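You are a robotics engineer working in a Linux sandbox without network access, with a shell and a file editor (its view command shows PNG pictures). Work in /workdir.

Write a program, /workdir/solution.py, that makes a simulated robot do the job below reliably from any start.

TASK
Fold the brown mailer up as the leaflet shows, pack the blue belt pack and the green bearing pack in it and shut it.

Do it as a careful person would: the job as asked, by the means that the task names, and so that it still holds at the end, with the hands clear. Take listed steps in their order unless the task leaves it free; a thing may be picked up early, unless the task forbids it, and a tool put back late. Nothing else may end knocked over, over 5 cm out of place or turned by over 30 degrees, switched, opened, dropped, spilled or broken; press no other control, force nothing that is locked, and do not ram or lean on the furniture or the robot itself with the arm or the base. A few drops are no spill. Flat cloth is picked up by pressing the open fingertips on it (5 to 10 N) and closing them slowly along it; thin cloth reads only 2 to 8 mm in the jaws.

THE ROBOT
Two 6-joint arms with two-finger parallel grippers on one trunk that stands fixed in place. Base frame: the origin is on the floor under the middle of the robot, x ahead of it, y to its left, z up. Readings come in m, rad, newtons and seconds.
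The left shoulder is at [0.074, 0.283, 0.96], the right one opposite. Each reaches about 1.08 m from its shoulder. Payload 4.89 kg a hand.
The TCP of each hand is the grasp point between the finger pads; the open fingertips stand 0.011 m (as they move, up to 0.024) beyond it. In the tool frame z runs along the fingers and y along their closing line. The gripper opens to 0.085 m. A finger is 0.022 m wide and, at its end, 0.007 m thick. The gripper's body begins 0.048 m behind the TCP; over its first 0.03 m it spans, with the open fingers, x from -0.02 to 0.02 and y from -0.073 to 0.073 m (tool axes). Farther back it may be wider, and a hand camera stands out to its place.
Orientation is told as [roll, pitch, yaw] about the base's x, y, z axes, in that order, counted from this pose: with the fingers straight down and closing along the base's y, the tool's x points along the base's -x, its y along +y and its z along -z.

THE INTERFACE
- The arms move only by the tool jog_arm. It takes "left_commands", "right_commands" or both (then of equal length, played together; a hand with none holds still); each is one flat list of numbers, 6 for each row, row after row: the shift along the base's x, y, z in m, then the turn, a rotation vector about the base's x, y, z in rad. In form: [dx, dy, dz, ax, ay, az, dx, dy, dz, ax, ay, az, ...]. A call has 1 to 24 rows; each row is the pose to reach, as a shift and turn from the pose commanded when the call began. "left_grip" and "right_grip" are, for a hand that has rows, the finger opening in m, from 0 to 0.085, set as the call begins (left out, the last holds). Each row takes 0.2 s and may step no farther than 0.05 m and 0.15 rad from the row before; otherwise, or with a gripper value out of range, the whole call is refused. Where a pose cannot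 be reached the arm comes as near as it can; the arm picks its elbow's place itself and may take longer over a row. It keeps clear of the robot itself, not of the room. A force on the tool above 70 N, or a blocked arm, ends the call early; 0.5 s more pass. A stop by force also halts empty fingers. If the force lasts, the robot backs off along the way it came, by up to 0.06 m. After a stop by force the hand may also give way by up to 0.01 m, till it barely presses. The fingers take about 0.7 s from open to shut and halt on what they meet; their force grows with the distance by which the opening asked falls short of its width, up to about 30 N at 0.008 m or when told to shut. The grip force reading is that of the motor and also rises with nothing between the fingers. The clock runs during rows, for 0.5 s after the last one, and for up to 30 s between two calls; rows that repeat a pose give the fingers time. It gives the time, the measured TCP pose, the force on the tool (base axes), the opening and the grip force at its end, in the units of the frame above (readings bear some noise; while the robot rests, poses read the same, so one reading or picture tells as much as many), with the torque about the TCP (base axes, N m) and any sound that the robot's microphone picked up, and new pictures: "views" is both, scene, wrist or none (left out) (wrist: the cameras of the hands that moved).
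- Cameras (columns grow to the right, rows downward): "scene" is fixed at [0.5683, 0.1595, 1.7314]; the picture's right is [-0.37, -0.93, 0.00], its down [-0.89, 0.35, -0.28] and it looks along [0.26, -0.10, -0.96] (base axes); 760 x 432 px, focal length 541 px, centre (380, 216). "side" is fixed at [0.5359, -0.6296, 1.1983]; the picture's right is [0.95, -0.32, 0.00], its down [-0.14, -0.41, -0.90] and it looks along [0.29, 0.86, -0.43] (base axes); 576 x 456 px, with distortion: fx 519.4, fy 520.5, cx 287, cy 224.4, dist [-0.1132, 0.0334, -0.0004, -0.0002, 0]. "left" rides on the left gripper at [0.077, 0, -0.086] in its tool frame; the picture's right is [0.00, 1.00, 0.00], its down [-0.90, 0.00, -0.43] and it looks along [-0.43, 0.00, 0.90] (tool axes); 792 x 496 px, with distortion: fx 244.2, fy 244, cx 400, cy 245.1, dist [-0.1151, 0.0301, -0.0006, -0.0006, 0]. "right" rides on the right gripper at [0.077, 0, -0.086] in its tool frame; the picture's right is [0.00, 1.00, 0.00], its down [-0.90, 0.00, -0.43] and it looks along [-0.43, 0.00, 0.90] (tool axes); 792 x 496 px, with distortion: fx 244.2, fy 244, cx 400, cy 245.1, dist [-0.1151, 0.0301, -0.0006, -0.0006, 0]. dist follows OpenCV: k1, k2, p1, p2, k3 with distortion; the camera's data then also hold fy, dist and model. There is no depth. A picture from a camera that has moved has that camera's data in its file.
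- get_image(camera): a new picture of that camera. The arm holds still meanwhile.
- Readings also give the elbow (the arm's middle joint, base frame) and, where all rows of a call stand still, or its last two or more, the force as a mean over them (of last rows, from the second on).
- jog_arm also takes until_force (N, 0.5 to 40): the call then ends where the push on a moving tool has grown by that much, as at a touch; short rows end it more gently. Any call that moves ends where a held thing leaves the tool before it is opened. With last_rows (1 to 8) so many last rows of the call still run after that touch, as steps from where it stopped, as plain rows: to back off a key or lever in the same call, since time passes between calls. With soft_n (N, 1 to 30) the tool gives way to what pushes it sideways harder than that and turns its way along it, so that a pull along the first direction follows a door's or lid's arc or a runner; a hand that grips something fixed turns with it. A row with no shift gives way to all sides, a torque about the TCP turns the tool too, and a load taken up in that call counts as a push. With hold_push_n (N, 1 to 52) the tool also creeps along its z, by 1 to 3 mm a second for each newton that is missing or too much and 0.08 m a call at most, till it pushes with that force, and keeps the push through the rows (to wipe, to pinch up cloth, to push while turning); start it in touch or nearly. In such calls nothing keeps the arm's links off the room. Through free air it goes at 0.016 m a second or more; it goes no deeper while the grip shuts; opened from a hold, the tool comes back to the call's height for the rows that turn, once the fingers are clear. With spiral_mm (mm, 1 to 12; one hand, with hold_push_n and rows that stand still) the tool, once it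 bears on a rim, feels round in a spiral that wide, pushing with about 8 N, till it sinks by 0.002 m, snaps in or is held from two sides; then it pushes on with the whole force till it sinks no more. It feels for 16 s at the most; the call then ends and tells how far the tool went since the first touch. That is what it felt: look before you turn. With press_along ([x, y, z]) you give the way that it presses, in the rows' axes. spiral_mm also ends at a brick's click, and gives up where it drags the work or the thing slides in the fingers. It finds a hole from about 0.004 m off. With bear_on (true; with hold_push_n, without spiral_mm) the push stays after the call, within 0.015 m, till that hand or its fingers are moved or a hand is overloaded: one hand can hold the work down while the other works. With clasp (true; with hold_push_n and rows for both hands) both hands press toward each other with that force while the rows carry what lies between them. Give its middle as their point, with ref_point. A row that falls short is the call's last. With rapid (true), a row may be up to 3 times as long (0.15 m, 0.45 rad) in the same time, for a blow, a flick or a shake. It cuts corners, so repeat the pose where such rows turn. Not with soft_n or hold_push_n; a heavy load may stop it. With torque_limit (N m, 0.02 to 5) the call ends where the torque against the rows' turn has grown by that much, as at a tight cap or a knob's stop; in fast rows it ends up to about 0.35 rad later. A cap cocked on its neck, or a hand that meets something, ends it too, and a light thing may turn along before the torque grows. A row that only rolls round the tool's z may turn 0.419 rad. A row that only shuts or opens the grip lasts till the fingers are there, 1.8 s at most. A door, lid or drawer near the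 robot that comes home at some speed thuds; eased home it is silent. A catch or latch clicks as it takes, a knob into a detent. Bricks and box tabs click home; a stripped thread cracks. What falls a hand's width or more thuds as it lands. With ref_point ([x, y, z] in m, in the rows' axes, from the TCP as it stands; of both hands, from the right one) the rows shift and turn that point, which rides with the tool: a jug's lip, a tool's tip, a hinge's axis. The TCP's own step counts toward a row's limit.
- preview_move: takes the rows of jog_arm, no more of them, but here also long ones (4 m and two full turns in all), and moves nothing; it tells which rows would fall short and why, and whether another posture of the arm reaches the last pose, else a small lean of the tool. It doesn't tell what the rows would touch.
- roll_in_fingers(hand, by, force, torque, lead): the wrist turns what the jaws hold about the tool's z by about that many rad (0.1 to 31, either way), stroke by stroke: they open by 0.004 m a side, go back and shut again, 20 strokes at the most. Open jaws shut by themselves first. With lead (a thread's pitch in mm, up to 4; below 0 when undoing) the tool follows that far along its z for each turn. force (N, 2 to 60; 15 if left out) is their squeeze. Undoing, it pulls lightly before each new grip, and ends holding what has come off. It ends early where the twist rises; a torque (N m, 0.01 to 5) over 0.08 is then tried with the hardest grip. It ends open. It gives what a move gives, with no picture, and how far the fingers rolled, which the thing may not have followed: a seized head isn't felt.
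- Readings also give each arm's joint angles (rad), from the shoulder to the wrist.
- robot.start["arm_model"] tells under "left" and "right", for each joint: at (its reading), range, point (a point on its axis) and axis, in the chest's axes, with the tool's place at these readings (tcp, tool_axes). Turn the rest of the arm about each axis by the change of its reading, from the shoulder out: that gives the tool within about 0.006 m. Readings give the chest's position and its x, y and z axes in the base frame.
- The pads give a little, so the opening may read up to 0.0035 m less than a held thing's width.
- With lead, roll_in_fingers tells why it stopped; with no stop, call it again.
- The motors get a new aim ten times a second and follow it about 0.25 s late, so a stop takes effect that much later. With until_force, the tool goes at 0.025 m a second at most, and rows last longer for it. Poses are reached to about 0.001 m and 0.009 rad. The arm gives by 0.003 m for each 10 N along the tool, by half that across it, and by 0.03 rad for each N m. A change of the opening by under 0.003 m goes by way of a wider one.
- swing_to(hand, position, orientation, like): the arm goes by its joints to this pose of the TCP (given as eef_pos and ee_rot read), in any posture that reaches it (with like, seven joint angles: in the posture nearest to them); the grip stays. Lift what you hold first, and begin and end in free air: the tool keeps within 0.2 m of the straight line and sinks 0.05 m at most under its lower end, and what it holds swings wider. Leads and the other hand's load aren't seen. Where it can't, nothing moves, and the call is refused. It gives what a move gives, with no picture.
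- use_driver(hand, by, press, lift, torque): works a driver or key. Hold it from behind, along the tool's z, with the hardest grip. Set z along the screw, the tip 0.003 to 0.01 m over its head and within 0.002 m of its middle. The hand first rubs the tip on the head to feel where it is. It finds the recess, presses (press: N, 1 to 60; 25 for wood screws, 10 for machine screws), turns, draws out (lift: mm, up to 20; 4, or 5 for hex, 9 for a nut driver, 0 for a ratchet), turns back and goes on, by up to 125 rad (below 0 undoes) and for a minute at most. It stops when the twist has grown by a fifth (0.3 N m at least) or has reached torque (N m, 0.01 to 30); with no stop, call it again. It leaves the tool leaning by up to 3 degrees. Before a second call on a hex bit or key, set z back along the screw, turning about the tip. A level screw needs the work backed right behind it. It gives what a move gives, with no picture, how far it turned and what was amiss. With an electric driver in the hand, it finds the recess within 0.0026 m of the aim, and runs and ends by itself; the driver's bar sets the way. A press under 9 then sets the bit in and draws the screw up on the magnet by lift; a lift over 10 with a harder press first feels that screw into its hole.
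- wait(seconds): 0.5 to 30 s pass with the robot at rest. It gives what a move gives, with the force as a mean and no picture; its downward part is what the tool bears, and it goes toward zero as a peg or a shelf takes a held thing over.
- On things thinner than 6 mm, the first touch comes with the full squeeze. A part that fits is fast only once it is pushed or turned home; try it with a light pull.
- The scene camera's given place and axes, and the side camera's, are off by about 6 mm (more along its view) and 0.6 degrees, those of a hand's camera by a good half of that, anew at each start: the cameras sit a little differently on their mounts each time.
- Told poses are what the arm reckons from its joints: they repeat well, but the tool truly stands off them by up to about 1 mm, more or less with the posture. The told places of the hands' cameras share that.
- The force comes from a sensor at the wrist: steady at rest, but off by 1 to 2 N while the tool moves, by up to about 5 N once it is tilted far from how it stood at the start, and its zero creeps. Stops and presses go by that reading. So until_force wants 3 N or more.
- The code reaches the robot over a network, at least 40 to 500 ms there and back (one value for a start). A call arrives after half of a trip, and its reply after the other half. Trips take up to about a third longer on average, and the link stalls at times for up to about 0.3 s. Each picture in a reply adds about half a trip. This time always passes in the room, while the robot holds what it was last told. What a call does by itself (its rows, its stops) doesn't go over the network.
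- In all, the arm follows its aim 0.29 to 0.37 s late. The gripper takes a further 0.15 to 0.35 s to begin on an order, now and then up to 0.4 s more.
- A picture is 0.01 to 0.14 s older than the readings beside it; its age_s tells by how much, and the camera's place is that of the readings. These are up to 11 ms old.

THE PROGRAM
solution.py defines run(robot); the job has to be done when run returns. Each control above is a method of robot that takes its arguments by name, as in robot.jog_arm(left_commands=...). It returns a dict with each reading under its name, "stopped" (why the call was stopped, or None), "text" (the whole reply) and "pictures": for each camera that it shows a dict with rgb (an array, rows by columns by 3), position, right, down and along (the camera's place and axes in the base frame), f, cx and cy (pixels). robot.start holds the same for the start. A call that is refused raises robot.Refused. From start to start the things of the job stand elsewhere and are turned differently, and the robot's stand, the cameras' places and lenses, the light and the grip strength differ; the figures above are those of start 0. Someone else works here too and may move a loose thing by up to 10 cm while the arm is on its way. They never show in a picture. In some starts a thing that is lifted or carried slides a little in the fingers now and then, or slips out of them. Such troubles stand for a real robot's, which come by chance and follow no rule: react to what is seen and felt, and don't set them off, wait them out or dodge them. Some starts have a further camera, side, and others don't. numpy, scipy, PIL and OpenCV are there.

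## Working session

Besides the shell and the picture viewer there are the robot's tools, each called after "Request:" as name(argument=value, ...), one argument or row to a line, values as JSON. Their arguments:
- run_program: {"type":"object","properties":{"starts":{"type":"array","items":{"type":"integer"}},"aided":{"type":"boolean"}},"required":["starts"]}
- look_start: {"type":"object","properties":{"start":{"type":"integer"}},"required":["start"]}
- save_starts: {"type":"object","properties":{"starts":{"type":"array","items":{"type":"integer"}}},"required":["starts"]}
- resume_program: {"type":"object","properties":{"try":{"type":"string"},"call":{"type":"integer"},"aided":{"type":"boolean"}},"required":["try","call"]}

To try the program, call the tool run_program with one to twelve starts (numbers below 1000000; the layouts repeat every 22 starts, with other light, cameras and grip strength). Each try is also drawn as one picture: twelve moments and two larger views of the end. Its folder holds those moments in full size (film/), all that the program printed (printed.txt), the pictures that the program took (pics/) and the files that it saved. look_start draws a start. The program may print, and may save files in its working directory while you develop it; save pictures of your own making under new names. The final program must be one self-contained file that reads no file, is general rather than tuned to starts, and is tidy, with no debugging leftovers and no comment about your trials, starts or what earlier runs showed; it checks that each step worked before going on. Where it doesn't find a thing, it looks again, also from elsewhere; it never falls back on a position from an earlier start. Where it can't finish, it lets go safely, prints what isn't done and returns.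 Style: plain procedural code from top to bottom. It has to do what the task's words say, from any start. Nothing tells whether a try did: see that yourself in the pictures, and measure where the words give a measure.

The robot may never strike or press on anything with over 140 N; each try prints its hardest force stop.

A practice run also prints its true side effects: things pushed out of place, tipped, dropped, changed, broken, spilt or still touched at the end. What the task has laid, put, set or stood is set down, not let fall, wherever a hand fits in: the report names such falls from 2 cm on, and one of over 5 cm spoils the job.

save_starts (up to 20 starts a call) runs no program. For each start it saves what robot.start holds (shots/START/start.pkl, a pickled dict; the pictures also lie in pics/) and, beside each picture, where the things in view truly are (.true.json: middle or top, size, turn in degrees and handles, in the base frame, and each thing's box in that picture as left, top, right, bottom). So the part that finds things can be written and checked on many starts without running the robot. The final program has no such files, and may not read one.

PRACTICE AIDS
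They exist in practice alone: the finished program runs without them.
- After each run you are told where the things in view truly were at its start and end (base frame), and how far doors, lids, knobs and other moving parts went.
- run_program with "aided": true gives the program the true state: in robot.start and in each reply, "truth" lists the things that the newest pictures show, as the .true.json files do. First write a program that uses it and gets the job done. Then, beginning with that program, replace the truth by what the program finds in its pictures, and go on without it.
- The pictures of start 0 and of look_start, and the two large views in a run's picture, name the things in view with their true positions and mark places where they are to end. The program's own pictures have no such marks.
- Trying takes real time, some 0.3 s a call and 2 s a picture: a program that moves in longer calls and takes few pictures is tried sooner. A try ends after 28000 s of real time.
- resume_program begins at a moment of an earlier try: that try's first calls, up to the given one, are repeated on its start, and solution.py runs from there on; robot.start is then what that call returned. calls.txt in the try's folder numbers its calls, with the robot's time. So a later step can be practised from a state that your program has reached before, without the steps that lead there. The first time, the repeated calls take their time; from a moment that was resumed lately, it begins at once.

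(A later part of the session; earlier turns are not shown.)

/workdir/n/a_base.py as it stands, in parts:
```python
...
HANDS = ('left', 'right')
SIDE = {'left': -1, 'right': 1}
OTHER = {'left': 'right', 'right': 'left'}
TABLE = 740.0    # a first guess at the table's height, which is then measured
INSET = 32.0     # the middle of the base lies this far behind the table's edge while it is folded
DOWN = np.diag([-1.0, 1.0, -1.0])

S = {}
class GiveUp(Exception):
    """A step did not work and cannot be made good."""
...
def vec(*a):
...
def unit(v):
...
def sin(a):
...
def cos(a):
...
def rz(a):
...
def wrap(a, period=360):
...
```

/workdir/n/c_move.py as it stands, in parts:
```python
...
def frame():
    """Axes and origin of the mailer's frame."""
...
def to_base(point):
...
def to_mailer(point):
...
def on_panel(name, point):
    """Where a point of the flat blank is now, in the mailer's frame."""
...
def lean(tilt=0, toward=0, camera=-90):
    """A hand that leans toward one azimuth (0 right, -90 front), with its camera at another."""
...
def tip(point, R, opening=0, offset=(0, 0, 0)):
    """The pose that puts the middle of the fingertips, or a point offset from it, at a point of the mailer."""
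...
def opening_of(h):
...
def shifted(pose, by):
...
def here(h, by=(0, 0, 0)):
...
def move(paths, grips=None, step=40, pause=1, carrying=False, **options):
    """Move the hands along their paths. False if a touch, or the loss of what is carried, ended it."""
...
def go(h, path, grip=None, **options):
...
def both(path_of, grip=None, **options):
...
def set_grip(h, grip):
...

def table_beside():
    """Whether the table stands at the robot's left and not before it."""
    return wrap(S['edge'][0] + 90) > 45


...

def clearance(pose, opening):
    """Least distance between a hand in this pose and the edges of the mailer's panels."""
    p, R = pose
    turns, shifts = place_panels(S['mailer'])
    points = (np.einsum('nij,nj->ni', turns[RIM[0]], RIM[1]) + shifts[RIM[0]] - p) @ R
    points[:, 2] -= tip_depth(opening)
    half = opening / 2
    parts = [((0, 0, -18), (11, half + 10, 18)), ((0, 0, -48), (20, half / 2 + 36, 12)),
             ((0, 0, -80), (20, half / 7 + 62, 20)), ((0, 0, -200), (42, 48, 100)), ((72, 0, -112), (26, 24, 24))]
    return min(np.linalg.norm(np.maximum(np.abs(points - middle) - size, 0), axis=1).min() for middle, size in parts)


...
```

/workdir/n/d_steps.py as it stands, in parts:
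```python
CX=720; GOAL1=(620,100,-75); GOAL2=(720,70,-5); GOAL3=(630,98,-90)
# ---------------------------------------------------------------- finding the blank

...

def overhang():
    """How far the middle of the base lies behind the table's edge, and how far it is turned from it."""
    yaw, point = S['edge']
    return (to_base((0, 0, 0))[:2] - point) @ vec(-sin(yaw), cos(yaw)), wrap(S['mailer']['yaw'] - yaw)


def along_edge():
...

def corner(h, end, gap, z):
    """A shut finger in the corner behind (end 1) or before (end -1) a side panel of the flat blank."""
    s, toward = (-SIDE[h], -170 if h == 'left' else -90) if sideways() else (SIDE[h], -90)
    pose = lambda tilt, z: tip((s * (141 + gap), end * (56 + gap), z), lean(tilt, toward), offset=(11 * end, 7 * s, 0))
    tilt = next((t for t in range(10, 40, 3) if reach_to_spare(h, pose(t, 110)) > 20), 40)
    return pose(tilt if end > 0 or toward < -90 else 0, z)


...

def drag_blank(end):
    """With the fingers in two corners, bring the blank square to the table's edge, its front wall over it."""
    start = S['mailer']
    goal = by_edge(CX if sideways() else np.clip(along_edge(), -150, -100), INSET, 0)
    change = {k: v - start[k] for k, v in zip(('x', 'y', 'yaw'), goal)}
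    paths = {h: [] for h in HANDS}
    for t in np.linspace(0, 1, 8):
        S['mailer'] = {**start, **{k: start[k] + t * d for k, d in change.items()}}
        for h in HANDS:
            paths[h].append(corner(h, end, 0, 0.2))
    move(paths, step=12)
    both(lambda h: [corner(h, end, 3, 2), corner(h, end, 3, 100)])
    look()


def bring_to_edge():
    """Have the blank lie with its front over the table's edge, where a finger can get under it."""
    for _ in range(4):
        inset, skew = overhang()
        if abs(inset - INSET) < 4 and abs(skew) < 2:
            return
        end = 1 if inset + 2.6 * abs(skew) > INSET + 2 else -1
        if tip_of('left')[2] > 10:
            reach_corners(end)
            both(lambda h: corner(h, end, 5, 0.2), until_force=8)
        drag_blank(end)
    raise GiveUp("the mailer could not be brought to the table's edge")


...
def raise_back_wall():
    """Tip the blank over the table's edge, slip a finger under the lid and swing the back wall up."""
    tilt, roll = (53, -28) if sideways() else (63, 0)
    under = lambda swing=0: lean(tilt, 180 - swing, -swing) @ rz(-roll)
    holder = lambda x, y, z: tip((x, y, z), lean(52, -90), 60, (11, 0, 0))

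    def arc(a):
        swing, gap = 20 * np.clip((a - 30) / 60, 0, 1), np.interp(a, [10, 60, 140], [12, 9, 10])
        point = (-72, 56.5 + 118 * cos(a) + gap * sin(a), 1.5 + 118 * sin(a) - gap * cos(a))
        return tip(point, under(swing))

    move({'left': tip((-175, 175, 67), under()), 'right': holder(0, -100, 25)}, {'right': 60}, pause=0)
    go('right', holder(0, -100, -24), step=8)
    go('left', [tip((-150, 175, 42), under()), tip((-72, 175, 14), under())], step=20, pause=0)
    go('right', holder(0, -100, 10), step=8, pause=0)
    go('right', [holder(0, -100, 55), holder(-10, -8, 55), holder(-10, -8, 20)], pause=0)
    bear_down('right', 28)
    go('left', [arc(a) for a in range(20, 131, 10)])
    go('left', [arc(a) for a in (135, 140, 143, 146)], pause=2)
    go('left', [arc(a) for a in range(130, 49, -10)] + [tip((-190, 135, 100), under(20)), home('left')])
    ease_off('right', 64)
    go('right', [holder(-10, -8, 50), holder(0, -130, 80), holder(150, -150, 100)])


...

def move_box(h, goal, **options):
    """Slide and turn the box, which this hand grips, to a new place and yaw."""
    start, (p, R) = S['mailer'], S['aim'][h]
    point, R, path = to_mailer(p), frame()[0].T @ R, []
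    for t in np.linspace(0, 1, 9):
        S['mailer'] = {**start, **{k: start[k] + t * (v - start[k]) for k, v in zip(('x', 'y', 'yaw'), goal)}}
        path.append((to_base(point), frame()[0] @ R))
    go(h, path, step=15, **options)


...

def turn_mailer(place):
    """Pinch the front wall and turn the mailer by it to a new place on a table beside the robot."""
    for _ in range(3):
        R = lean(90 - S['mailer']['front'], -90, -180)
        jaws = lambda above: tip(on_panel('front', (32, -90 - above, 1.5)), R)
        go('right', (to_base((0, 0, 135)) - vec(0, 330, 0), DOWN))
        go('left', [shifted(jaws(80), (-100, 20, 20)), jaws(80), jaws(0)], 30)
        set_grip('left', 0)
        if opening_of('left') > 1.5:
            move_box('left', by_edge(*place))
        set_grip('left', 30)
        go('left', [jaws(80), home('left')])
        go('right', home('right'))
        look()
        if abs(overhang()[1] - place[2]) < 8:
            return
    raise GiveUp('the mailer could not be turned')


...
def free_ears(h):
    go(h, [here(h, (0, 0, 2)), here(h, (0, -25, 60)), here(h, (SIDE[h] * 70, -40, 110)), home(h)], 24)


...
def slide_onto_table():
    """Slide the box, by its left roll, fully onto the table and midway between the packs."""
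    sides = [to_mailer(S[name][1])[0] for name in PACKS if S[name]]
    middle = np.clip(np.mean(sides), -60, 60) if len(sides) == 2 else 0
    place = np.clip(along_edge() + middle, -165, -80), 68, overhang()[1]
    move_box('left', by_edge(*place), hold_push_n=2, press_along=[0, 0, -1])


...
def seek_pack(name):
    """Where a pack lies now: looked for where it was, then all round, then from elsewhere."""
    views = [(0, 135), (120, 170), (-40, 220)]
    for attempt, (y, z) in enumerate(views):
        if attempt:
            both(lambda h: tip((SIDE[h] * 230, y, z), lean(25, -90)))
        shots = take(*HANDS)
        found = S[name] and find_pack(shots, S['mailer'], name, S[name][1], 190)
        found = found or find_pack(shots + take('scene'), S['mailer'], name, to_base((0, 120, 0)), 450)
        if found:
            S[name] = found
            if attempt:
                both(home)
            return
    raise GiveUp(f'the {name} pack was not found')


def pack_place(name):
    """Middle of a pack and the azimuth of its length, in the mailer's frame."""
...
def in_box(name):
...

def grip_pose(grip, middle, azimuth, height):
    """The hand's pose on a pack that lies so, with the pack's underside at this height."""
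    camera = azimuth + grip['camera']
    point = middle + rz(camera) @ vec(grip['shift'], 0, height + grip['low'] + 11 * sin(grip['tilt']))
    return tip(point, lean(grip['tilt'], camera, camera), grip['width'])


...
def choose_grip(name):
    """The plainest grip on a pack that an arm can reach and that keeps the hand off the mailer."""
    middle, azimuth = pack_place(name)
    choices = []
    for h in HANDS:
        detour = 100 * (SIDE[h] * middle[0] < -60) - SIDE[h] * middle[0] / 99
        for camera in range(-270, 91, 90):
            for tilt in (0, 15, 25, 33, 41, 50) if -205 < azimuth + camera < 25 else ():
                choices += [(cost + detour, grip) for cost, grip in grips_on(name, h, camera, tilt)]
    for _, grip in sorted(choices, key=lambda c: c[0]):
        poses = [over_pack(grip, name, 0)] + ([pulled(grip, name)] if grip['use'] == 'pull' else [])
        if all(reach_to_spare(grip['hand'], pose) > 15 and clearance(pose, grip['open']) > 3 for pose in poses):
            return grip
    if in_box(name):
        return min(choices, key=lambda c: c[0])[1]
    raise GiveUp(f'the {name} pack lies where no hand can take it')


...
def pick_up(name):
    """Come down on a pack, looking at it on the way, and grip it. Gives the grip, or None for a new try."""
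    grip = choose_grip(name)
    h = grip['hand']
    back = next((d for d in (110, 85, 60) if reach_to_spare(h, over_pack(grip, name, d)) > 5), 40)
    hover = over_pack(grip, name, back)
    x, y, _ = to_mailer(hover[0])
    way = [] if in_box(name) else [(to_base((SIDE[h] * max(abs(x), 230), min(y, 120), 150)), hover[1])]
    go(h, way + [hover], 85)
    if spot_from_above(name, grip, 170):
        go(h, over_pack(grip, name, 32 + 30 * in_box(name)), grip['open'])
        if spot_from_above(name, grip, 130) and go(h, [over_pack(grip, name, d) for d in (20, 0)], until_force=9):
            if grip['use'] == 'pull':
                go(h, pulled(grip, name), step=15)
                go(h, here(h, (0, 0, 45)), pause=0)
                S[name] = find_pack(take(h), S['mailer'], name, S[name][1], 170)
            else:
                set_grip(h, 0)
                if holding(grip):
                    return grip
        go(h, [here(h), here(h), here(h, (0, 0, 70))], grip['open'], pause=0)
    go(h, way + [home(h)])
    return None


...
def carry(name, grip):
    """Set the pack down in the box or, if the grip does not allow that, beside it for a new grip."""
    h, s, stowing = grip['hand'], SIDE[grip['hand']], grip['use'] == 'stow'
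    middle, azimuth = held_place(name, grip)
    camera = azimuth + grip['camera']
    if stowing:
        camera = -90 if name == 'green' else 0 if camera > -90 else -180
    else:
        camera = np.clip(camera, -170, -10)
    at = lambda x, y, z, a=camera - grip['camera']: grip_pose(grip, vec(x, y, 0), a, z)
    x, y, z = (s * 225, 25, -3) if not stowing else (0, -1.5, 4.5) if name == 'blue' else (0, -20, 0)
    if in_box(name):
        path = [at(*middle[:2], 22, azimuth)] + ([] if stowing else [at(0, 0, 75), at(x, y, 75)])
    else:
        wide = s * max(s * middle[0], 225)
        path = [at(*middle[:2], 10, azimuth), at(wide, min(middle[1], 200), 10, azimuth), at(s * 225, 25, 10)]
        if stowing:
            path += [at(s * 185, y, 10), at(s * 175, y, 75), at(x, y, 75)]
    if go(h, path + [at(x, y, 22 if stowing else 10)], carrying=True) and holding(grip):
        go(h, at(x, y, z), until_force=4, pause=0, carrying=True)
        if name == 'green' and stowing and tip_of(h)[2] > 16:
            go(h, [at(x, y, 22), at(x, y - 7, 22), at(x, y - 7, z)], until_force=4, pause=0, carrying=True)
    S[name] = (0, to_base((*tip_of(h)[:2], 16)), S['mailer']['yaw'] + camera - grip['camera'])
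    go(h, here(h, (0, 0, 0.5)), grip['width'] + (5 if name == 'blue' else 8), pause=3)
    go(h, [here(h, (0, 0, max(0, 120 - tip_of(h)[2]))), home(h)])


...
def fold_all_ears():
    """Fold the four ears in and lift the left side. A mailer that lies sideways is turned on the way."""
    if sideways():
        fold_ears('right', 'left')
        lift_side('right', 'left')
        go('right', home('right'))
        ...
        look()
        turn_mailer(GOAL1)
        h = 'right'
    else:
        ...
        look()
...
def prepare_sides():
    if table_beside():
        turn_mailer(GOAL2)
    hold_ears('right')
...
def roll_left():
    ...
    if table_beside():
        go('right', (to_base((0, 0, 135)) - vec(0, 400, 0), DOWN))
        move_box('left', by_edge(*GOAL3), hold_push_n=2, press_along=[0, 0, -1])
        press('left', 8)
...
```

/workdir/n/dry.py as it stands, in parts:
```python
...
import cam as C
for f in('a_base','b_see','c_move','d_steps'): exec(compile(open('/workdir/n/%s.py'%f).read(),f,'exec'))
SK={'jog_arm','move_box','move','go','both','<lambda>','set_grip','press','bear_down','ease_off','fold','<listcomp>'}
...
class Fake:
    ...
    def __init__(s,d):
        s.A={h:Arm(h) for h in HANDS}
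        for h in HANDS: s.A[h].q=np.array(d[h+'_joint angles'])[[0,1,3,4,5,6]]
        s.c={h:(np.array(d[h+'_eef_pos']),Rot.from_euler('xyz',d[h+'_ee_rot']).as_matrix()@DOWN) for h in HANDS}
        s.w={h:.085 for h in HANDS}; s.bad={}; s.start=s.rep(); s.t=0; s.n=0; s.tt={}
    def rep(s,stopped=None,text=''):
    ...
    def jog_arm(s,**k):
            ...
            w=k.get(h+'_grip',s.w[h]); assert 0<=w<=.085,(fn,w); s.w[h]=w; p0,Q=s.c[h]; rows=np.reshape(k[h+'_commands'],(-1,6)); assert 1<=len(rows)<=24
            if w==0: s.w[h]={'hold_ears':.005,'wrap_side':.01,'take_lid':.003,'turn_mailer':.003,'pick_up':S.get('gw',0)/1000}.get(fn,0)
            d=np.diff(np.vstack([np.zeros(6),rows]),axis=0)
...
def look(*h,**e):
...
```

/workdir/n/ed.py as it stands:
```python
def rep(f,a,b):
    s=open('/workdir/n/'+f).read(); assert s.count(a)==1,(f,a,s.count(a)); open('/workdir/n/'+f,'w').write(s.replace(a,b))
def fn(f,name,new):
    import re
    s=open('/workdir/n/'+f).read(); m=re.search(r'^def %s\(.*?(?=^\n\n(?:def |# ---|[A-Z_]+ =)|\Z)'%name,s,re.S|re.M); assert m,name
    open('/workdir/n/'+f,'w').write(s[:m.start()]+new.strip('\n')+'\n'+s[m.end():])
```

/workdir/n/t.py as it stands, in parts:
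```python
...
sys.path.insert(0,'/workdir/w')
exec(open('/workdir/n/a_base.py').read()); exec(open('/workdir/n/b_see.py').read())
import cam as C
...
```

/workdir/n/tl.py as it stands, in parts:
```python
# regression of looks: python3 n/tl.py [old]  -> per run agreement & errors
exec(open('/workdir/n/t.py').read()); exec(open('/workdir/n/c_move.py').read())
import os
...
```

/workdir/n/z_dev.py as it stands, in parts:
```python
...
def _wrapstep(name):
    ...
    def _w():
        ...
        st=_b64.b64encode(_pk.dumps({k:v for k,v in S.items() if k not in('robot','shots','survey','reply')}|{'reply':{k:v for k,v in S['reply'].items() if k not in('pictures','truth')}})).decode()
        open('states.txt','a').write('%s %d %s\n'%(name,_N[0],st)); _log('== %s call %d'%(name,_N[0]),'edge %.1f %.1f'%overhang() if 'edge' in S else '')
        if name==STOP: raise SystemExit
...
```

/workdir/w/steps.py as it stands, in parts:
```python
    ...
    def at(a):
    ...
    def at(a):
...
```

```bash
cd /workdir && python3 - <<'E'
exec(open('/workdir/n/ed.py').read())
s=open('n/c_move.py').read()
a=s.index('def table_beside():'); b=s.index('def clearance(')
s=s[:a]+'''def edge_place(point):
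    """How far a point lies along the table's edge and behind it."""
    yaw, on_edge = S['edge']
    return point[:2] @ vec(cos(yaw), sin(yaw)), (point[:2] - on_edge) @ vec(-sin(yaw), cos(yaw))


def station():
    """How far the mailer lies along the table's edge and behind it, and how far it is turned from it."""
    return *edge_place(to_base((0, 0, 0))), wrap(S['mailer']['yaw'] - S['edge'][0])


def by_edge(along, inset):
    """The point of the table that lies so far along its edge and behind it."""
    yaw, on_edge = S['edge']
    return rz(yaw) @ vec(along, on_edge @ vec(-sin(yaw), cos(yaw)) + inset, S['mailer']['z'])


def table_beside():
    """Whether the table stands at the robot's left and not before it."""
    return wrap(S['edge'][0] + 90) > 45


def sideways():
    """Whether the mailer faces the edge of such a table, and so turns its left side to the robot."""
    return table_beside() and station()[2] > -45


def aside():
    """A pose of the right hand off a table that stands beside the robot, with the mailer in view."""
    return by_edge(640, -230) + vec(0, 0, 160), rz(S['edge'][0]) @ lean(20, -110, -110)


def home(h):
    return aside() if h == 'right' and sideways() else tip((SIDE[h] * 200, 0, 135), lean())


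def wrist_of(h, pose):
    """Where the arm's first wrist joint is in this pose, counted from the middle of its shoulder."""
    p, R = pose
    wrist = p - 242 * R[:, 2] - SHOULDER[h]
    out = np.sqrt(max(wrist[0] ** 2 + wrist[1] ** 2 - 134 ** 2, 1))
    bearing = np.degrees(np.arctan2(wrist[1], wrist[0]) - SIDE[h] * np.arctan2(134, out))
    ahead, across = vec(cos(bearing), sin(bearing), 0), vec(-sin(bearing), cos(bearing), 0)
    link = unit(np.cross(R[:, 2], across))
    return out * ahead + vec(0, 0, wrist[2]) - 100 * link * np.sign(link @ ahead)


def reach_to_spare(h, pose):
    """By how much the arm could still stretch in this pose."""
    return 817 - np.linalg.norm(wrist_of(h, pose))


def suits_arm(h, pose):
    """Whether the arm takes this pose with ease, and keeps its wrist from the back of the table."""
    wrist = wrist_of(h, pose)
    return (15 < reach_to_spare(h, pose) < 520 and edge_place(SHOULDER[h] + wrist)[1] < 490
            and unit(wrist[:2]) @ unit(pose[1][:2, 0]) < 0.85)


'''+s[b:]
open('n/c_move.py','w').write(s)
rep('a_base.py',"TABLE = 740.0 ","SHOULDER = {'left': np.array([60.0, 420, 960]), 'right': np.array([60.0, -420, 960])}\nTABLE = 740.0 ")
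rep('a_base.py',"DOWN = np.diag","""# On a table beside the robot no one place suits both arms for all folds. The mailer goes from station to
# station, each given as the way along the table's edge, the way behind it and the turn from it.
STATIONS = {'walls': (720, INSET, 0), 'right ears': (620, 100, -75), 'left roll': (750, 80, -31),
            'right roll': (630, 98, -90)}
DOWN = np.diag""")
s=open('n/d_steps.py').read()
s=s.replace("CX=720; GOAL1=(620,100,-75); GOAL2=(720,70,-5); GOAL3=(630,98,-90)\n","\n")
a=s.index('def overhang():'); b=s.index('def corner(')
s=s[:a]+s[b:]
a=s.index('def move_box('); b=s.index('def turn_mailer(')
s=s[:a]+s[b:]
open('n/d_steps.py','w').write(s)
rep('c_move.py','def wrist_of(','''def glide(goal):
    """Move the model of the mailer to a station in small steps, pausing at each."""
    start, (x, y, _) = S['mailer'], by_edge(*goal[:2])
    change = {'x': x - start['x'], 'y': y - start['y'], 'yaw': goal[2] - station()[2]}
    for t in np.linspace(0, 1, 8):
        S['mailer'] = {**start, **{k: start[k] + t * d for k, d in change.items()}}
        yield


def move_box(h, goal, **options):
    """Slide and turn the mailer, which this hand grips, to a station."""
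    point, R = to_mailer(S['aim'][h][0]), frame()[0].T @ S['aim'][h][1]
    go(h, [(to_base(point), frame()[0] @ R) for _ in glide(goal)], step=15, **options)


def wrist_of(''')
fn('d_steps.py','drag_blank','''
def drag_blank(end):
    """With the fingers in two corners, bring the blank square to the table's edge, its front wall over it."""
    goal = STATIONS['walls'] if sideways() else (np.clip(station()[0], -150, -100), INSET, 0)
    poses = [{h: corner(h, end, 0, 0.2) for h in HANDS} for _ in glide(goal)]
    both(lambda h: [pose[h] for pose in poses], step=12)
    both(lambda h: [corner(h, end, 3, 2), corner(h, end, 3, 100)])
    look()
''')
rep('d_steps.py',"""        inset, skew = overhang()
""","""        _, inset, skew = station()
""")
rep('d_steps.py',"""    move({'left': tip((-175, 175, 67), under()), 'right': holder(0, -100, 25)}, {'right': 60}, pause=0)
""","""    go('right', [holder(0, -100, 70), holder(0, -100, 25)], 60, pause=0)
    go('left', tip((-175, 175, 67), under()), pause=0)
""")
fn('d_steps.py','turn_mailer','''
def turn_mailer(goal):
    """Pinch the front wall and turn the mailer by it to a station."""
    for _ in range(3):
        R = lean(90 - S['mailer']['front'], -90, -180)
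        jaws = lambda above: tip(on_panel('front', (32, -90 - above, 1.5)), R)
        go('right', aside())
        go('left', [shifted(jaws(80), (-100, 20, 20)), jaws(80), jaws(0)], 30)
        set_grip('left', 0)
        if opening_of('left') > 1.5:
            move_box('left', goal)
        set_grip('left', 30)
        go('left', [jaws(80), shifted(jaws(80), (-100, 20, 20)), home('left')])
        go('right', home('right'))
        look()
        if abs(station()[2] - goal[2]) < 6:
            return
    raise GiveUp('the mailer could not be turned')
''')
rep('d_steps.py',"turn_mailer(GOAL1)","turn_mailer(STATIONS['right ears'])")
rep('d_steps.py',"turn_mailer(GOAL2)","turn_mailer(STATIONS['left roll'])")
rep('d_steps.py',"""        go('right', (to_base((0, 0, 135)) - vec(0, 400, 0), DOWN))
        move_box('left', by_edge(*GOAL3), hold""","""        move_box('left', STATIONS['right roll'], hold""")
rep('d_steps.py',"""    place = np.clip(along_edge() + middle, -165, -80), 68, overhang()[1]
    move_box('left', by_edge(*place), hold_push_n=2""","""    along, _, skew = station()
    move_box('left', (np.clip(along + middle, -165, -80), 68, skew), hold_push_n=2""")
rep('d_steps.py',"""    go(h, [here(h, (0, 0, 2)), here(h, (0, -25, 60)), here(h, (SIDE[h] * 70, -40, 110)), home(h)], 24)""",
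"""    go(h, [here(h, (0, 0, 2)), here(h, (0, -25, 60)), here(h, (SIDE[h] * 70, -40, 110)), home(h)], 24)""")
# packs
rep('d_steps.py',"""            both(lambda h: tip((SIDE[h] * 230, y, z), lean(25, -90)))
""","""            poses = {h: tip((SIDE[h] * 230, y, z), lean(25, -90)) for h in HANDS}
            move({**poses, 'right': tip((0, y - 390, z), lean(camera=0))} if table_beside() else poses)
""")
rep('d_steps.py',"to_base((0, 120, 0)), 450)","by_edge(station()[0], 190), 450)")
rep('d_steps.py','''def grip_pose(''','''def before_box(name):
    return pack_place(name)[0][1] < -110


def grip_pose(''')
rep('d_steps.py',"""    for h in HANDS:
        detour = 100 * (SIDE[h] * middle[0] < -60) - SIDE[h] * middle[0] / 99
""","""    for h in ['left'] if table_beside() and not before_box(name) else HANDS:
        detour = 100 * (SIDE[h] * middle[0] < -60 and not before_box(name)) - SIDE[h] * middle[0] / 99
""")
rep('d_steps.py',"reach_to_spare(grip['hand'], pose) > 15 and","suits_arm(grip['hand'], pose) and")
rep('d_steps.py',"    way = [] if in_box(name) else [(to_base((SIDE[h] * max(abs(x), 230), min(y, 120), 150)), hover[1])]",
"""    by_way_of = (SIDE[h] * 100, -150, 160) if before_box(name) else (SIDE[h] * max(abs(x), 230), min(y, 120), 150)
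    way = [] if in_box(name) else [(to_base(by_way_of), hover[1])]""")
rep('d_steps.py',"""    x, y, z = (s * 225, 25, -3) if not stowing else""","""    gate = (-20, -190) if before_box(name) else (s * 225, 25)
    x, y, z = (*gate, -3) if not stowing else""")
rep('d_steps.py',"""    else:
        wide = s * max""","""    elif before_box(name):
        path = [at(*middle[:2], 10, azimuth), at(*gate, 10)] + [at(x, -150, 10), at(x, -145, 75), at(x, y, 75)] * stowing
    else:
        wide = s * max""")
rep('d_steps.py',"at(s * 225, 25, 10)]","at(*gate, 10)]")
rep('z_dev.py',"'edge %.1f %.1f'%overhang()","'edge %.1f %.1f %.1f'%station()")
E
W=1 python3 n/dry.py 9,12,3,16,18 2>&1 | head -90
```

```text
START 9
   blue [-168. -343.] -15 ['right', 0, 0, 'stow', 0, 8, 45, 67, -15]
   green [-306.  241.] -73 ['left', 90, 15, 'shift', 0, 4, 75, 85, -73]
   green [-225.   25.] 80 ['left', -270, 0, 'stow', 0, 4, 75, 85, 80]
The mailer is folded, packed and shut.
  t 512 calls 206
     hold_base l box=0.01 @23 [32 17 24] q[ 18  53  70 123  90 108]
     raise_front_wall r arm=0.01 @26 [-62 -43  48] q[ 11  46  98 154  46 -75]
     fold_ear r arm=-0.00 @33 [-70  39  53] q[ 31  46  93 166  93 -57]
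     pick_up l leaf=0.00 @148 [-302  242   21] q[ -4  60  55 112 105 103]
     carry l leaf=0.01 @150 [-302  242   31] q[ -4  60  55 111 105 103]
START 12
   blue [-116. -297.] 80 ['right', -180, 0, 'stow', 0, 8, 45, 67, 80]
   green [-207.  168.] 70 ['left', -270, 0, 'stow', 0, 4, 75, 85, 70]
The mailer is folded, packed and shut.
  t 490 calls 198
     hold_base l box=0.01 @23 [32 17 24] q[ 18  53  70 123  90 108]
     raise_front_wall r arm=0.01 @26 [-62 -43  48] q[ 11  46  98 154  46 -75]
     fold_ear r arm=-0.00 @33 [-70  39  53] q[ 31  46  93 166  93 -57]
START 3
   blue [-258.  158.] 3 ['left', -180, 0, 'stow', 0, 8, 45, 67, 3]
   green [258. 180.] 5 ['right', -90, 0, 'stow', 0, 4, 75, 85, 5]
The mailer is folded, packed and shut.
  t 435 calls 181
     raise_front_wall r arm=0.01 @27 [ 62 -43  48] q[ 38  48 105 191 116  29]
          beam=0.01 @26 [  62 -167   -5] q[ 47  50 116 201 121  37]
     fold_ear r arm=0.01 @35 [70 39 53] q[ 20  45  93 157  70  20]
     fold_ear l arm=0.01 @46 [-70  39  53] q[  1  36 108 157  65   1]
START 16
   blue [-321.  305.] -4 ['left', -90, 33, 'pull', -50, 4, 50, 50, -4]
   blue [-321.  305.] -4 ['left', -90, 33, 'pull', -50, 4, 50, 50, -4]
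   blue [-321.  305.] -4 ['left', -90, 33, 'pull', -50, 4, 50, 50, -4]
   blue [-321.  305.] -4 ['left', -90, 33, 'pull', -50, 4, 50, 50, -4]
   blue [-321.  305.] -4 ['left', -90, 33, 'pull', -50, 4, 50, 50, -4]
   blue [-321.  305.] -4 ['left', -90, 33, 'pull', -50, 4, 50, 50, -4]
   blue [-321.  305.] -4 ['left', -90, 33, 'pull', -50, 4, 50, 50, -4]
   blue [-321.  305.] -4 ['left', -90, 33, 'pull', -50, 4, 50, 50, -4]
   blue [-321.  305.] -4 ['left', -90, 33, 'pull', -50, 4, 50, 50, -4]
   blue [-321.  305.] -4 ['left', -90, 33, 'pull', -50, 4, 50, 50, -4]
Not done, the mailer is not packed and shut: the blue pack could not be laid in the box.
  t 443 calls 191
     raise_front_wall r arm=0.01 @27 [ 62 -43  48] q[ 39  53  92 183 116  30]
     fold_ear r arm=0.01 @35 [70 39 53] q[ 22  52  78 150  71  23]
     fold_ear l arm=0.01 @46 [-70  39  53] q[ -3  39 101 151  64  -4]
START 18
   blue [-232.  237.] 78 ['left', -180, 0, 'stow', 0, 8, 45, 67, 78]
   green [184. 304.] -69 ['right', 0, 41, 'shift', 0, 4, 40, 62, -69]
   green [225.  25.] -69 ['right', -90, 0, 'stow', 0, 4, 75, 85, -69]
The mailer is folded, packed and shut.
  t 455 calls 189
     raise_front_wall r arm=0.01 @27 [ 62 -43  48] q[ 39  53  92 183 116  30]
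     fold_ear r arm=0.01 @35 [70 39 53] q[ 22  52  78 150  71  23]
     fold_ear l arm=0.01 @46 [-70  39  53] q[ -3  39 101 151  64  -4]
     pick_up l elbow=0.23 @118 [-232  237  140] q[ -7  72  13  85  90 -19]
```

```bash
cd /workdir && sed -i 's/edge_place(SHOULDER\[h\] + wrist)\[1\] < 490/edge_place(SHOULDER[h] + wrist)[1] < 470/' n/c_move.py && sed "s#/workdir/n/%s.py#/workdir/bak/n_ctx10a/%s.py#" n/dry.py > /tmp/dry_old.py && L=0,1,2,3,4,5,6,7,8,10,11,13,14,15,17,18,19,20,21 && (python3 /tmp/dry_old.py $L > /tmp/old.txt 2>&1 & python3 n/dry.py $L,9,12 > /tmp/new.txt 2>&1; wait); diff <(grep -v "^  t " /tmp/old.txt) <(grep -v "^  t " /tmp/new.txt) | head -80
```

```text
146a147,163
> START 9
>    blue [-168. -343.] -15 ['right', 0, 0, 'stow', 0, 8, 45, 67, -15]
>    green [-306.  241.] -73 ['left', 90, 15, 'shift', 0, 4, 75, 85, -73]
>    green [-225.   25.] 80 ['left', -270, 0, 'stow', 0, 4, 75, 85, 80]
> The mailer is folded, packed and shut.
>      hold_base l box=0.01
>      raise_front_wall r arm=0.01
>      fold_ear r arm=-0.00
>      pick_up l leaf=0.00
>      carry l leaf=0.01
> START 12
>    blue [-116. -297.] 80 ['right', -180, 0, 'stow', 0, 8, 45, 67, 80]
>    green [-207.  168.] 70 ['left', -270, 0, 'stow', 0, 4, 75, 85, 70]
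> The mailer is folded, packed and shut.
>      hold_base l box=0.01
>      raise_front_wall r arm=0.01
>      fold_ear r arm=-0.00
```

```bash
cd /workdir && ./mk
```

```text
UNDEFINED _AID in jog_arm
UNDEFINED _AID in _look
```

Request:
run_program(
  starts=[9,12,31,34],
  aided=true,
)

```text
start 9: the program ran to its end; ended at 622 s after 299 calls; force stops 0; side effects: none; picture: runs/050_start9/film.png
truly, at the start (base frame, m): brown mailer middle [0.621, 0.149, 0.741], turned 31.0 degrees; blue belt pack middle [0.287, 0.276, 0.748], turned -105.0 degrees; brown mailer inside top [0.619, 0.152, 0.743], turned 31.0 degrees; green bearing pack middle [0.871, 0.414, 0.748], turned -163.0 degrees; mailer leaflet middle [0.58, 0.52, 0.883], turned 0.0 degrees; brown mailer tuck flap middle [0.493, 0.363, 0.741], turned to -0.0 degrees (shut 90.0, open 0.0); brown mailer left front ear middle [0.566, 0.018, 0.741], turned to -0.0 degrees (shut 90.0, open 0.0); brown mailer left outer wall middle [0.516, 0.086, 0.741], turned to -0.0 degrees (shut 90.0, open 0.0); brown mailer left wall top middle [0.488, 0.069, 0.741], turned to 0.0 degrees (shut 90.0, open 0.0); brown mailer lid middle [0.534, 0.294, 0.741], turned to -0.0 degrees (shut 90.0, open 0.0); brown mailer left inner wall middle [0.461, 0.053, 0.741], turned to 0.0 degrees (shut 90.0, open 0.0); brown mailer front wall middle [0.665, 0.076, 0.741], turned to 0.0 degrees (shut 90.0, open 0.0); brown mailer left lid wing middle [0.445, 0.242, 0.741], turned to 0.0 degrees (shut 90.0, open 0.0); brown mailer right lid wing middle [0.622, 0.348, 0.741], turned to 0.0 degrees (shut 90.0, open 0.0); brown mailer left back ear middle [0.48, 0.162, 0.741], turned to 0.0 degrees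 (shut 90.0, open 0.0); brown mailer back wall middle [0.577, 0.222, 0.741], turned to -0.0 degrees (shut 90.0, open 0.0)
truly, at the end (base frame, m): brown mailer middle [0.623, 0.087, 0.741], turned -83.0 degrees; blue belt pack middle [0.652, 0.096, 0.751], turned -83.0 degrees; brown mailer inside top [0.627, 0.087, 0.743], turned -83.0 degrees; green bearing pack middle [0.603, 0.081, 0.751], turned -82.0 degrees; brown mailer left wall top middle [0.612, 0.176, 0.8], turned to 88.4 degrees (shut 90.0, open 0.0); brown mailer right wall top middle [0.634, -0.003, 0.8], turned to 88.2 degrees (shut 90.0, open 0.0); brown mailer left outer wall middle [0.611, 0.179, 0.771], turned to 89.5 degrees (shut 90.0, open 0.0); brown mailer left back ear middle [0.642, 0.18, 0.769], turned to 89.5 degrees (shut 90.0, open 0.0); brown mailer left lid wing middle [0.613, 0.168, 0.776], turned to 88.9 degrees (shut 90.0, open 0.0); brown mailer left inner wall middle [0.612, 0.172, 0.771], turned to 90.8 degrees (shut 90.0, open 0.0); brown mailer right outer wall middle [0.635, -0.006, 0.771], turned to 89.5 degrees (shut 90.0, open 0.0); brown mailer left front ear middle [0.577, 0.172, 0.772], turned to 89.4 degrees (shut 90.0, open 0.0); brown mailer right front ear middle [0.6, -0.007, 0.772], turned to 89.4 degrees (shut 90.0, open 0.0); brown mailer right lid wing middle [0.633, 0.006, 0.776], turned to 90.8 degrees (shut 90.0, open 0.0); brown mailer right inner wall middle [0.634, 0.001, 0.771], turned to 91.1 degrees (shut 90.0, open 0.0); brown mailer right back ear middle [0.665, 0.001, 0.769], turned to 89.5 degrees (shut 90.0, open 0.0)
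truly, parts that move: brown mailer tuck flap turns from 90 (shut) to 0 (open) degrees: -0 at the start, -0.4 to 120.4 on the way, 88.4 at the end; brown mailer left front ear turns from 90 (shut) to 0 (open) degrees: -0 at the start, -21.6 to 159.8 on the way, 89.4 at the end; brown mailer left outer wall turns from 90 (shut) to 0 (open) degrees: -0 at the start, -0 to 90.4 on the way, 89.5 at the end; brown mailer left wall top turns from 90 (shut) to 0 (open) degrees: 0 at the start, 0 to 90.4 on the way, 88.4 at the end; brown mailer lid turns from 90 (shut) to 0 (open) degrees: -0 at the start, -98.4 to 91.1 on the way, 91 at the end; brown mailer left inner wall turns from 90 (shut) to 0 (open) degrees: 0 at the start, 0 to 113.8 on the way, 90.8 at the end; brown mailer front wall turns from 90 (shut) to 0 (open) degrees: 0 at the start, -1.9 to 143.2 on the way, 84.2 at the end; brown mailer left lid wing turns from 90 (shut) to 0 (open) degrees: 0 at the start, -0.5 to 172 on the way, 88.9 at the end
The mailer is folded, packed and shut.

start 12: the program ran to its end; ended at 55 s after 38 calls; force stops 0; side effects: none; picture: runs/050_start12/film.png
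truly, at the start (base frame, m): brown mailer middle [0.603, 0.123, 0.741], turned -2.0 degrees; blue belt pack middle [0.333, 0.224, 0.748], turned 170.0 degrees; brown mailer inside top [0.603, 0.127, 0.743], turned -2.0 degrees; green bearing pack middle [0.798, 0.315, 0.748], turned -20.0 degrees; mailer leaflet middle [0.58, 0.52, 0.883], turned 0.0 degrees; brown mailer left lid wing middle [0.506, 0.298, 0.741], turned to 0.0 degrees (shut 90.0, open 0.0); brown mailer front wall middle [0.6, 0.038, 0.741], turned to 0.0 degrees (shut 90.0, open 0.0); brown mailer left back ear middle [0.491, 0.212, 0.741], turned to 0.0 degrees (shut 90.0, open 0.0); brown mailer left front ear middle [0.485, 0.044, 0.741], turned to -0.0 degrees (shut 90.0, open 0.0); brown mailer tuck flap middle [0.612, 0.373, 0.741], turned to -0.0 degrees (shut 90.0, open 0.0); brown mailer lid middle [0.609, 0.293, 0.741], turned to -0.0 degrees (shut 90.0, open 0.0); brown mailer right front ear middle [0.715, 0.035, 0.741], turned to -0.0 degrees (shut 90.0, open 0.0); brown mailer back wall middle [0.606, 0.209, 0.741], turned to -0.0 degrees (shut 90.0, open 0.0); brown mailer left wall top middle [0.448, 0.129, 0.741], turned to 0.0 degrees (shut 90.0, open 0.0); brown mailer left inner wall middle [0.417, 0.13, 0.741], turned to 0.0 degrees (shut 90.0, open 0.0); brown mailer left outer wall middle [0.481, 0.128, 0.741], turned to -0.0 degrees (shut 90.0, open 0.0)
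truly, at the end (base frame, m): brown mailer middle [0.606, 0.123, 0.741], turned -2.0 degrees; blue belt pack middle [0.333, 0.224, 0.748], turned 170.0 degrees; brown mailer inside top [0.606, 0.127, 0.743], turned -2.0 degrees; green bearing pack middle [0.798, 0.315, 0.748], turned -20.0 degrees; brown mailer right back ear middle [0.724, 0.203, 0.742], turned to 0.0 degrees (shut 90.0, open 0.0); brown mailer left inner wall middle [0.42, 0.13, 0.742], turned to -0.0 degrees (shut 90.0, open 0.0); brown mailer left wall top middle [0.451, 0.129, 0.742], turned to -0.0 degrees (shut 90.0, open 0.0); brown mailer left back ear middle [0.495, 0.212, 0.741], turned to -0.0 degrees (shut 90.0, open 0.0); brown mailer right outer wall middle [0.729, 0.118, 0.742], turned to 0.0 degrees (shut 90.0, open 0.0); brown mailer right wall top middle [0.761, 0.117, 0.742], turned to -0.0 degrees (shut 90.0, open 0.0); brown mailer left outer wall middle [0.484, 0.128, 0.742], turned to 0.0 degrees (shut 90.0, open 0.0); brown mailer right lid wing middle [0.716, 0.289, 0.742], turned to 0.0 degrees (shut 90.0, open 0.0); brown mailer right inner wall middle [0.793, 0.116, 0.742], turned to -0.0 degrees (shut 90.0, open 0.0); brown mailer back wall middle [0.609, 0.209, 0.742], turned to 0.0 degrees (shut 90.0, open 0.0); brown mailer left lid wing middle [0.51, 0.297, 0.742], turned to 0.0 degrees (shut 90.0, open 0.0); brown mailer lid middle [0.613, 0.292, 0.742], turned to -0.0 degrees (shut 90.0, open 0.0)
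truly, parts that move: brown mailer left lid wing turns from 90 (shut) to 0 (open) degrees: 0 at the start, 0 to 0 on the way, 0 at the end; brown mailer front wall turns from 90 (shut) to 0 (open) degrees: 0 at the start, 0 to 0 on the way, 0 at the end; brown mailer left back ear turns from 90 (shut) to 0 (open) degrees: 0 at the start, 0 to 0 on the way, -0 at the end; brown mailer left front ear turns from 90 (shut) to 0 (open) degrees: -0 at the start, -0 to -0 on the way, 0 at the end; brown mailer tuck flap turns from 90 (shut) to 0 (open) degrees: -0 at the start, -0 to -0 on the way, -0 at the end; brown mailer lid turns from 90 (shut) to 0 (open) degrees: -0 at the start, -0 to -0 on the way, -0 at the end; brown mailer right front ear turns from 90 (shut) to 0 (open) degrees: -0 at the start, -0 to -0 on the way, -0 at the end; brown mailer back wall turns from 90 (shut) to 0 (open) degrees: -0 at the start, -0 to -0 on the way, 0 at the end
Not done, the mailer is not packed and shut: the fingers did not get down beside the mailer.

start 31: the program ran to its end; ended at 52 s after 38 calls; force stops 0; side effects: none; picture: runs/050_start31/film.png
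truly, at the start (base frame, m): brown mailer middle [0.621, 0.149, 0.741], turned 31.0 degrees; blue belt pack middle [0.287, 0.276, 0.748], turned -105.0 degrees; brown mailer inside top [0.619, 0.152, 0.743], turned 31.0 degrees; green bearing pack middle [0.871, 0.414, 0.748], turned -163.0 degrees; mailer leaflet middle [0.58, 0.52, 0.883], turned 0.0 degrees; brown mailer left front ear middle [0.566, 0.018, 0.741], turned to -0.0 degrees (shut 90.0, open 0.0); brown mailer left outer wall middle [0.516, 0.086, 0.741], turned to -0.0 degrees (shut 90.0, open 0.0); brown mailer left wall top middle [0.488, 0.069, 0.741], turned to 0.0 degrees (shut 90.0, open 0.0); brown mailer left inner wall middle [0.461, 0.053, 0.741], turned to 0.0 degrees (shut 90.0, open 0.0); brown mailer front wall middle [0.665, 0.076, 0.741], turned to 0.0 degrees (shut 90.0, open 0.0); brown mailer tuck flap middle [0.493, 0.363, 0.741], turned to -0.0 degrees (shut 90.0, open 0.0); brown mailer left back ear middle [0.48, 0.162, 0.741], turned to 0.0 degrees (shut 90.0, open 0.0); brown mailer lid middle [0.534, 0.294, 0.741], turned to -0.0 degrees (shut 90.0, open 0.0); brown mailer right lid wing middle [0.622, 0.348, 0.741], turned to 0.0 degrees (shut 90.0, open 0.0); brown mailer back wall middle [0.577, 0.222, 0.741], turned to -0.0 degrees (shut 90.0, open 0.0); brown mailer left lid wing middle [0.445, 0.242, 0.741], turned to 0.0 degrees (shut 90.0, open 0.0)
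truly, at the end (base frame, m): brown mailer middle [0.626, 0.151, 0.741], turned 31.0 degrees; blue belt pack middle [0.287, 0.276, 0.748], turned -105.0 degrees; brown mailer inside top [0.624, 0.154, 0.743], turned 31.0 degrees; green bearing pack middle [0.871, 0.414, 0.748], turned -163.0 degrees; brown mailer right back ear middle [0.681, 0.282, 0.742], turned to 0.0 degrees (shut 90.0, open 0.0); brown mailer left back ear middle [0.484, 0.165, 0.742], turned to 0.0 degrees (shut 90.0, open 0.0); brown mailer left inner wall middle [0.465, 0.056, 0.742], turned to -0.0 degrees (shut 90.0, open 0.0); brown mailer left wall top middle [0.493, 0.072, 0.742], turned to -0.0 degrees (shut 90.0, open 0.0); brown mailer right outer wall middle [0.731, 0.214, 0.742], turned to 0.0 degrees (shut 90.0, open 0.0); brown mailer right lid wing middle [0.628, 0.35, 0.742], turned to 0.0 degrees (shut 90.0, open 0.0); brown mailer left outer wall middle [0.52, 0.088, 0.742], turned to 0.0 degrees (shut 90.0, open 0.0); brown mailer right wall top middle [0.759, 0.23, 0.742], turned to -0.0 degrees (shut 90.0, open 0.0); brown mailer right inner wall middle [0.786, 0.246, 0.742], turned to -0.0 degrees (shut 90.0, open 0.0); brown mailer back wall middle [0.582, 0.225, 0.742], turned to 0.0 degrees (shut 90.0, open 0.0); brown mailer left lid wing middle [0.45, 0.245, 0.742], turned to 0.0 degrees (shut 90.0, open 0.0); brown mailer lid middle [0.539, 0.297, 0.742], turned to -0.0 degrees (shut 90.0, open 0.0)
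truly, parts that move: brown mailer left front ear turns from 90 (shut) to 0 (open) degrees: -0 at the start, -0 to -0 on the way, 0 at the end; brown mailer left outer wall turns from 90 (shut) to 0 (open) degrees: -0 at the start, -0 to -0 on the way, 0 at the end; brown mailer left wall top turns from 90 (shut) to 0 (open) degrees: 0 at the start, 0 to 0 on the way, -0 at the end; brown mailer left inner wall turns from 90 (shut) to 0 (open) degrees: 0 at the start, 0 to 0 on the way, -0 at the end; brown mailer front wall turns from 90 (shut) to 0 (open) degrees: 0 at the start, 0 to 0 on the way, 0 at the end; brown mailer tuck flap turns from 90 (shut) to 0 (open) degrees: -0 at the start, -0 to -0 on the way, -0 at the end; brown mailer left back ear turns from 90 (shut) to 0 (open) degrees: 0 at the start, 0 to 0 on the way, 0 at the end; brown mailer lid turns from 90 (shut) to 0 (open) degrees: -0 at the start, -0 to -0 on the way, -0 at the end
Not done, the mailer is not packed and shut: the fingers did not get down beside the mailer.

start 34: the program ran to its end; ended at 578 s after 260 calls; force stops 0; side effects: none; picture: runs/050_start34/film.png
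truly, at the start (base frame, m): brown mailer middle [0.603, 0.123, 0.741], turned -2.0 degrees; blue belt pack middle [0.333, 0.224, 0.748], turned 170.0 degrees; brown mailer inside top [0.603, 0.127, 0.743], turned -2.0 degrees; green bearing pack middle [0.798, 0.315, 0.748], turned -20.0 degrees; mailer leaflet middle [0.58, 0.52, 0.883], turned 0.0 degrees; brown mailer left lid wing middle [0.506, 0.298, 0.741], turned to 0.0 degrees (shut 90.0, open 0.0); brown mailer front wall middle [0.6, 0.038, 0.741], turned to 0.0 degrees (shut 90.0, open 0.0); brown mailer left back ear middle [0.491, 0.212, 0.741], turned to 0.0 degrees (shut 90.0, open 0.0); brown mailer left front ear middle [0.485, 0.044, 0.741], turned to -0.0 degrees (shut 90.0, open 0.0); brown mailer tuck flap middle [0.612, 0.373, 0.741], turned to -0.0 degrees (shut 90.0, open 0.0); brown mailer lid middle [0.609, 0.293, 0.741], turned to -0.0 degrees (shut 90.0, open 0.0); brown mailer right front ear middle [0.715, 0.035, 0.741], turned to -0.0 degrees (shut 90.0, open 0.0); brown mailer back wall middle [0.606, 0.209, 0.741], turned to -0.0 degrees (shut 90.0, open 0.0); brown mailer left inner wall middle [0.417, 0.13, 0.741], turned to 0.0 degrees (shut 90.0, open 0.0); brown mailer left wall top middle [0.448, 0.129, 0.741], turned to 0.0 degrees (shut 90.0, open 0.0); brown mailer left outer wall middle [0.481, 0.128, 0.741], turned to -0.0 degrees (shut 90.0, open 0.0)
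truly, at the end (base frame, m): brown mailer middle [0.636, 0.111, 0.741], turned -88.0 degrees; blue belt pack middle [0.663, 0.109, 0.751], turned 92.0 degrees; brown mailer inside top [0.64, 0.111, 0.743], turned -88.0 degrees; green bearing pack middle [0.614, 0.11, 0.751], turned 93.0 degrees; brown mailer left wall top middle [0.633, 0.201, 0.8], turned to 88.1 degrees (shut 90.0, open 0.0); brown mailer right wall top middle [0.639, 0.021, 0.8], turned to 88.9 degrees (shut 90.0, open 0.0); brown mailer left outer wall middle [0.633, 0.205, 0.771], turned to 89.5 degrees (shut 90.0, open 0.0); brown mailer right outer wall middle [0.639, 0.018, 0.771], turned to 89.5 degrees (shut 90.0, open 0.0); brown mailer left lid wing middle [0.634, 0.193, 0.776], turned to 90.3 degrees (shut 90.0, open 0.0); brown mailer left inner wall middle [0.633, 0.198, 0.771], turned to 91.2 degrees (shut 90.0, open 0.0); brown mailer left back ear middle [0.664, 0.202, 0.769], turned to 89.5 degrees (shut 90.0, open 0.0); brown mailer right lid wing middle [0.639, 0.029, 0.776], turned to 90.3 degrees (shut 90.0, open 0.0); brown mailer right inner wall middle [0.639, 0.025, 0.771], turned to 90.3 degrees (shut 90.0, open 0.0); brown mailer left front ear middle [0.599, 0.2, 0.772], turned to 89.4 degrees (shut 90.0, open 0.0); brown mailer right front ear middle [0.604, 0.02, 0.772], turned to 89.4 degrees (shut 90.0, open 0.0); brown mailer right back ear middle [0.67, 0.022, 0.769], turned to 89.5 degrees (shut 90.0, open 0.0)
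truly, parts that move: brown mailer left lid wing turns from 90 (shut) to 0 (open) degrees: 0 at the start, -0.4 to 172 on the way, 90.3 at the end; brown mailer front wall turns from 90 (shut) to 0 (open) degrees: 0 at the start, -1.9 to 141.7 on the way, 84.2 at the end; brown mailer left back ear turns from 90 (shut) to 0 (open) degrees: 0 at the start, -7.2 to 157.7 on the way, 89.5 at the end; brown mailer left front ear turns from 90 (shut) to 0 (open) degrees: -0 at the start, -17.3 to 156.8 on the way, 89.4 at the end; brown mailer tuck flap turns from 90 (shut) to 0 (open) degrees: -0 at the start, -0.4 to 117.7 on the way, 88.4 at the end; brown mailer lid turns from 90 (shut) to 0 (open) degrees: -0 at the start, -98.9 to 91.1 on the way, 91 at the end; brown mailer right front ear turns from 90 (shut) to 0 (open) degrees: -0 at the start, -17.3 to 162.8 on the way, 89.4 at the end; brown mailer back wall turns from 90 (shut) to 0 (open) degrees: -0 at the start, -1.6 to 138.5 on the way, 91.3 at the end
The mailer is folded, packed and shut.
```

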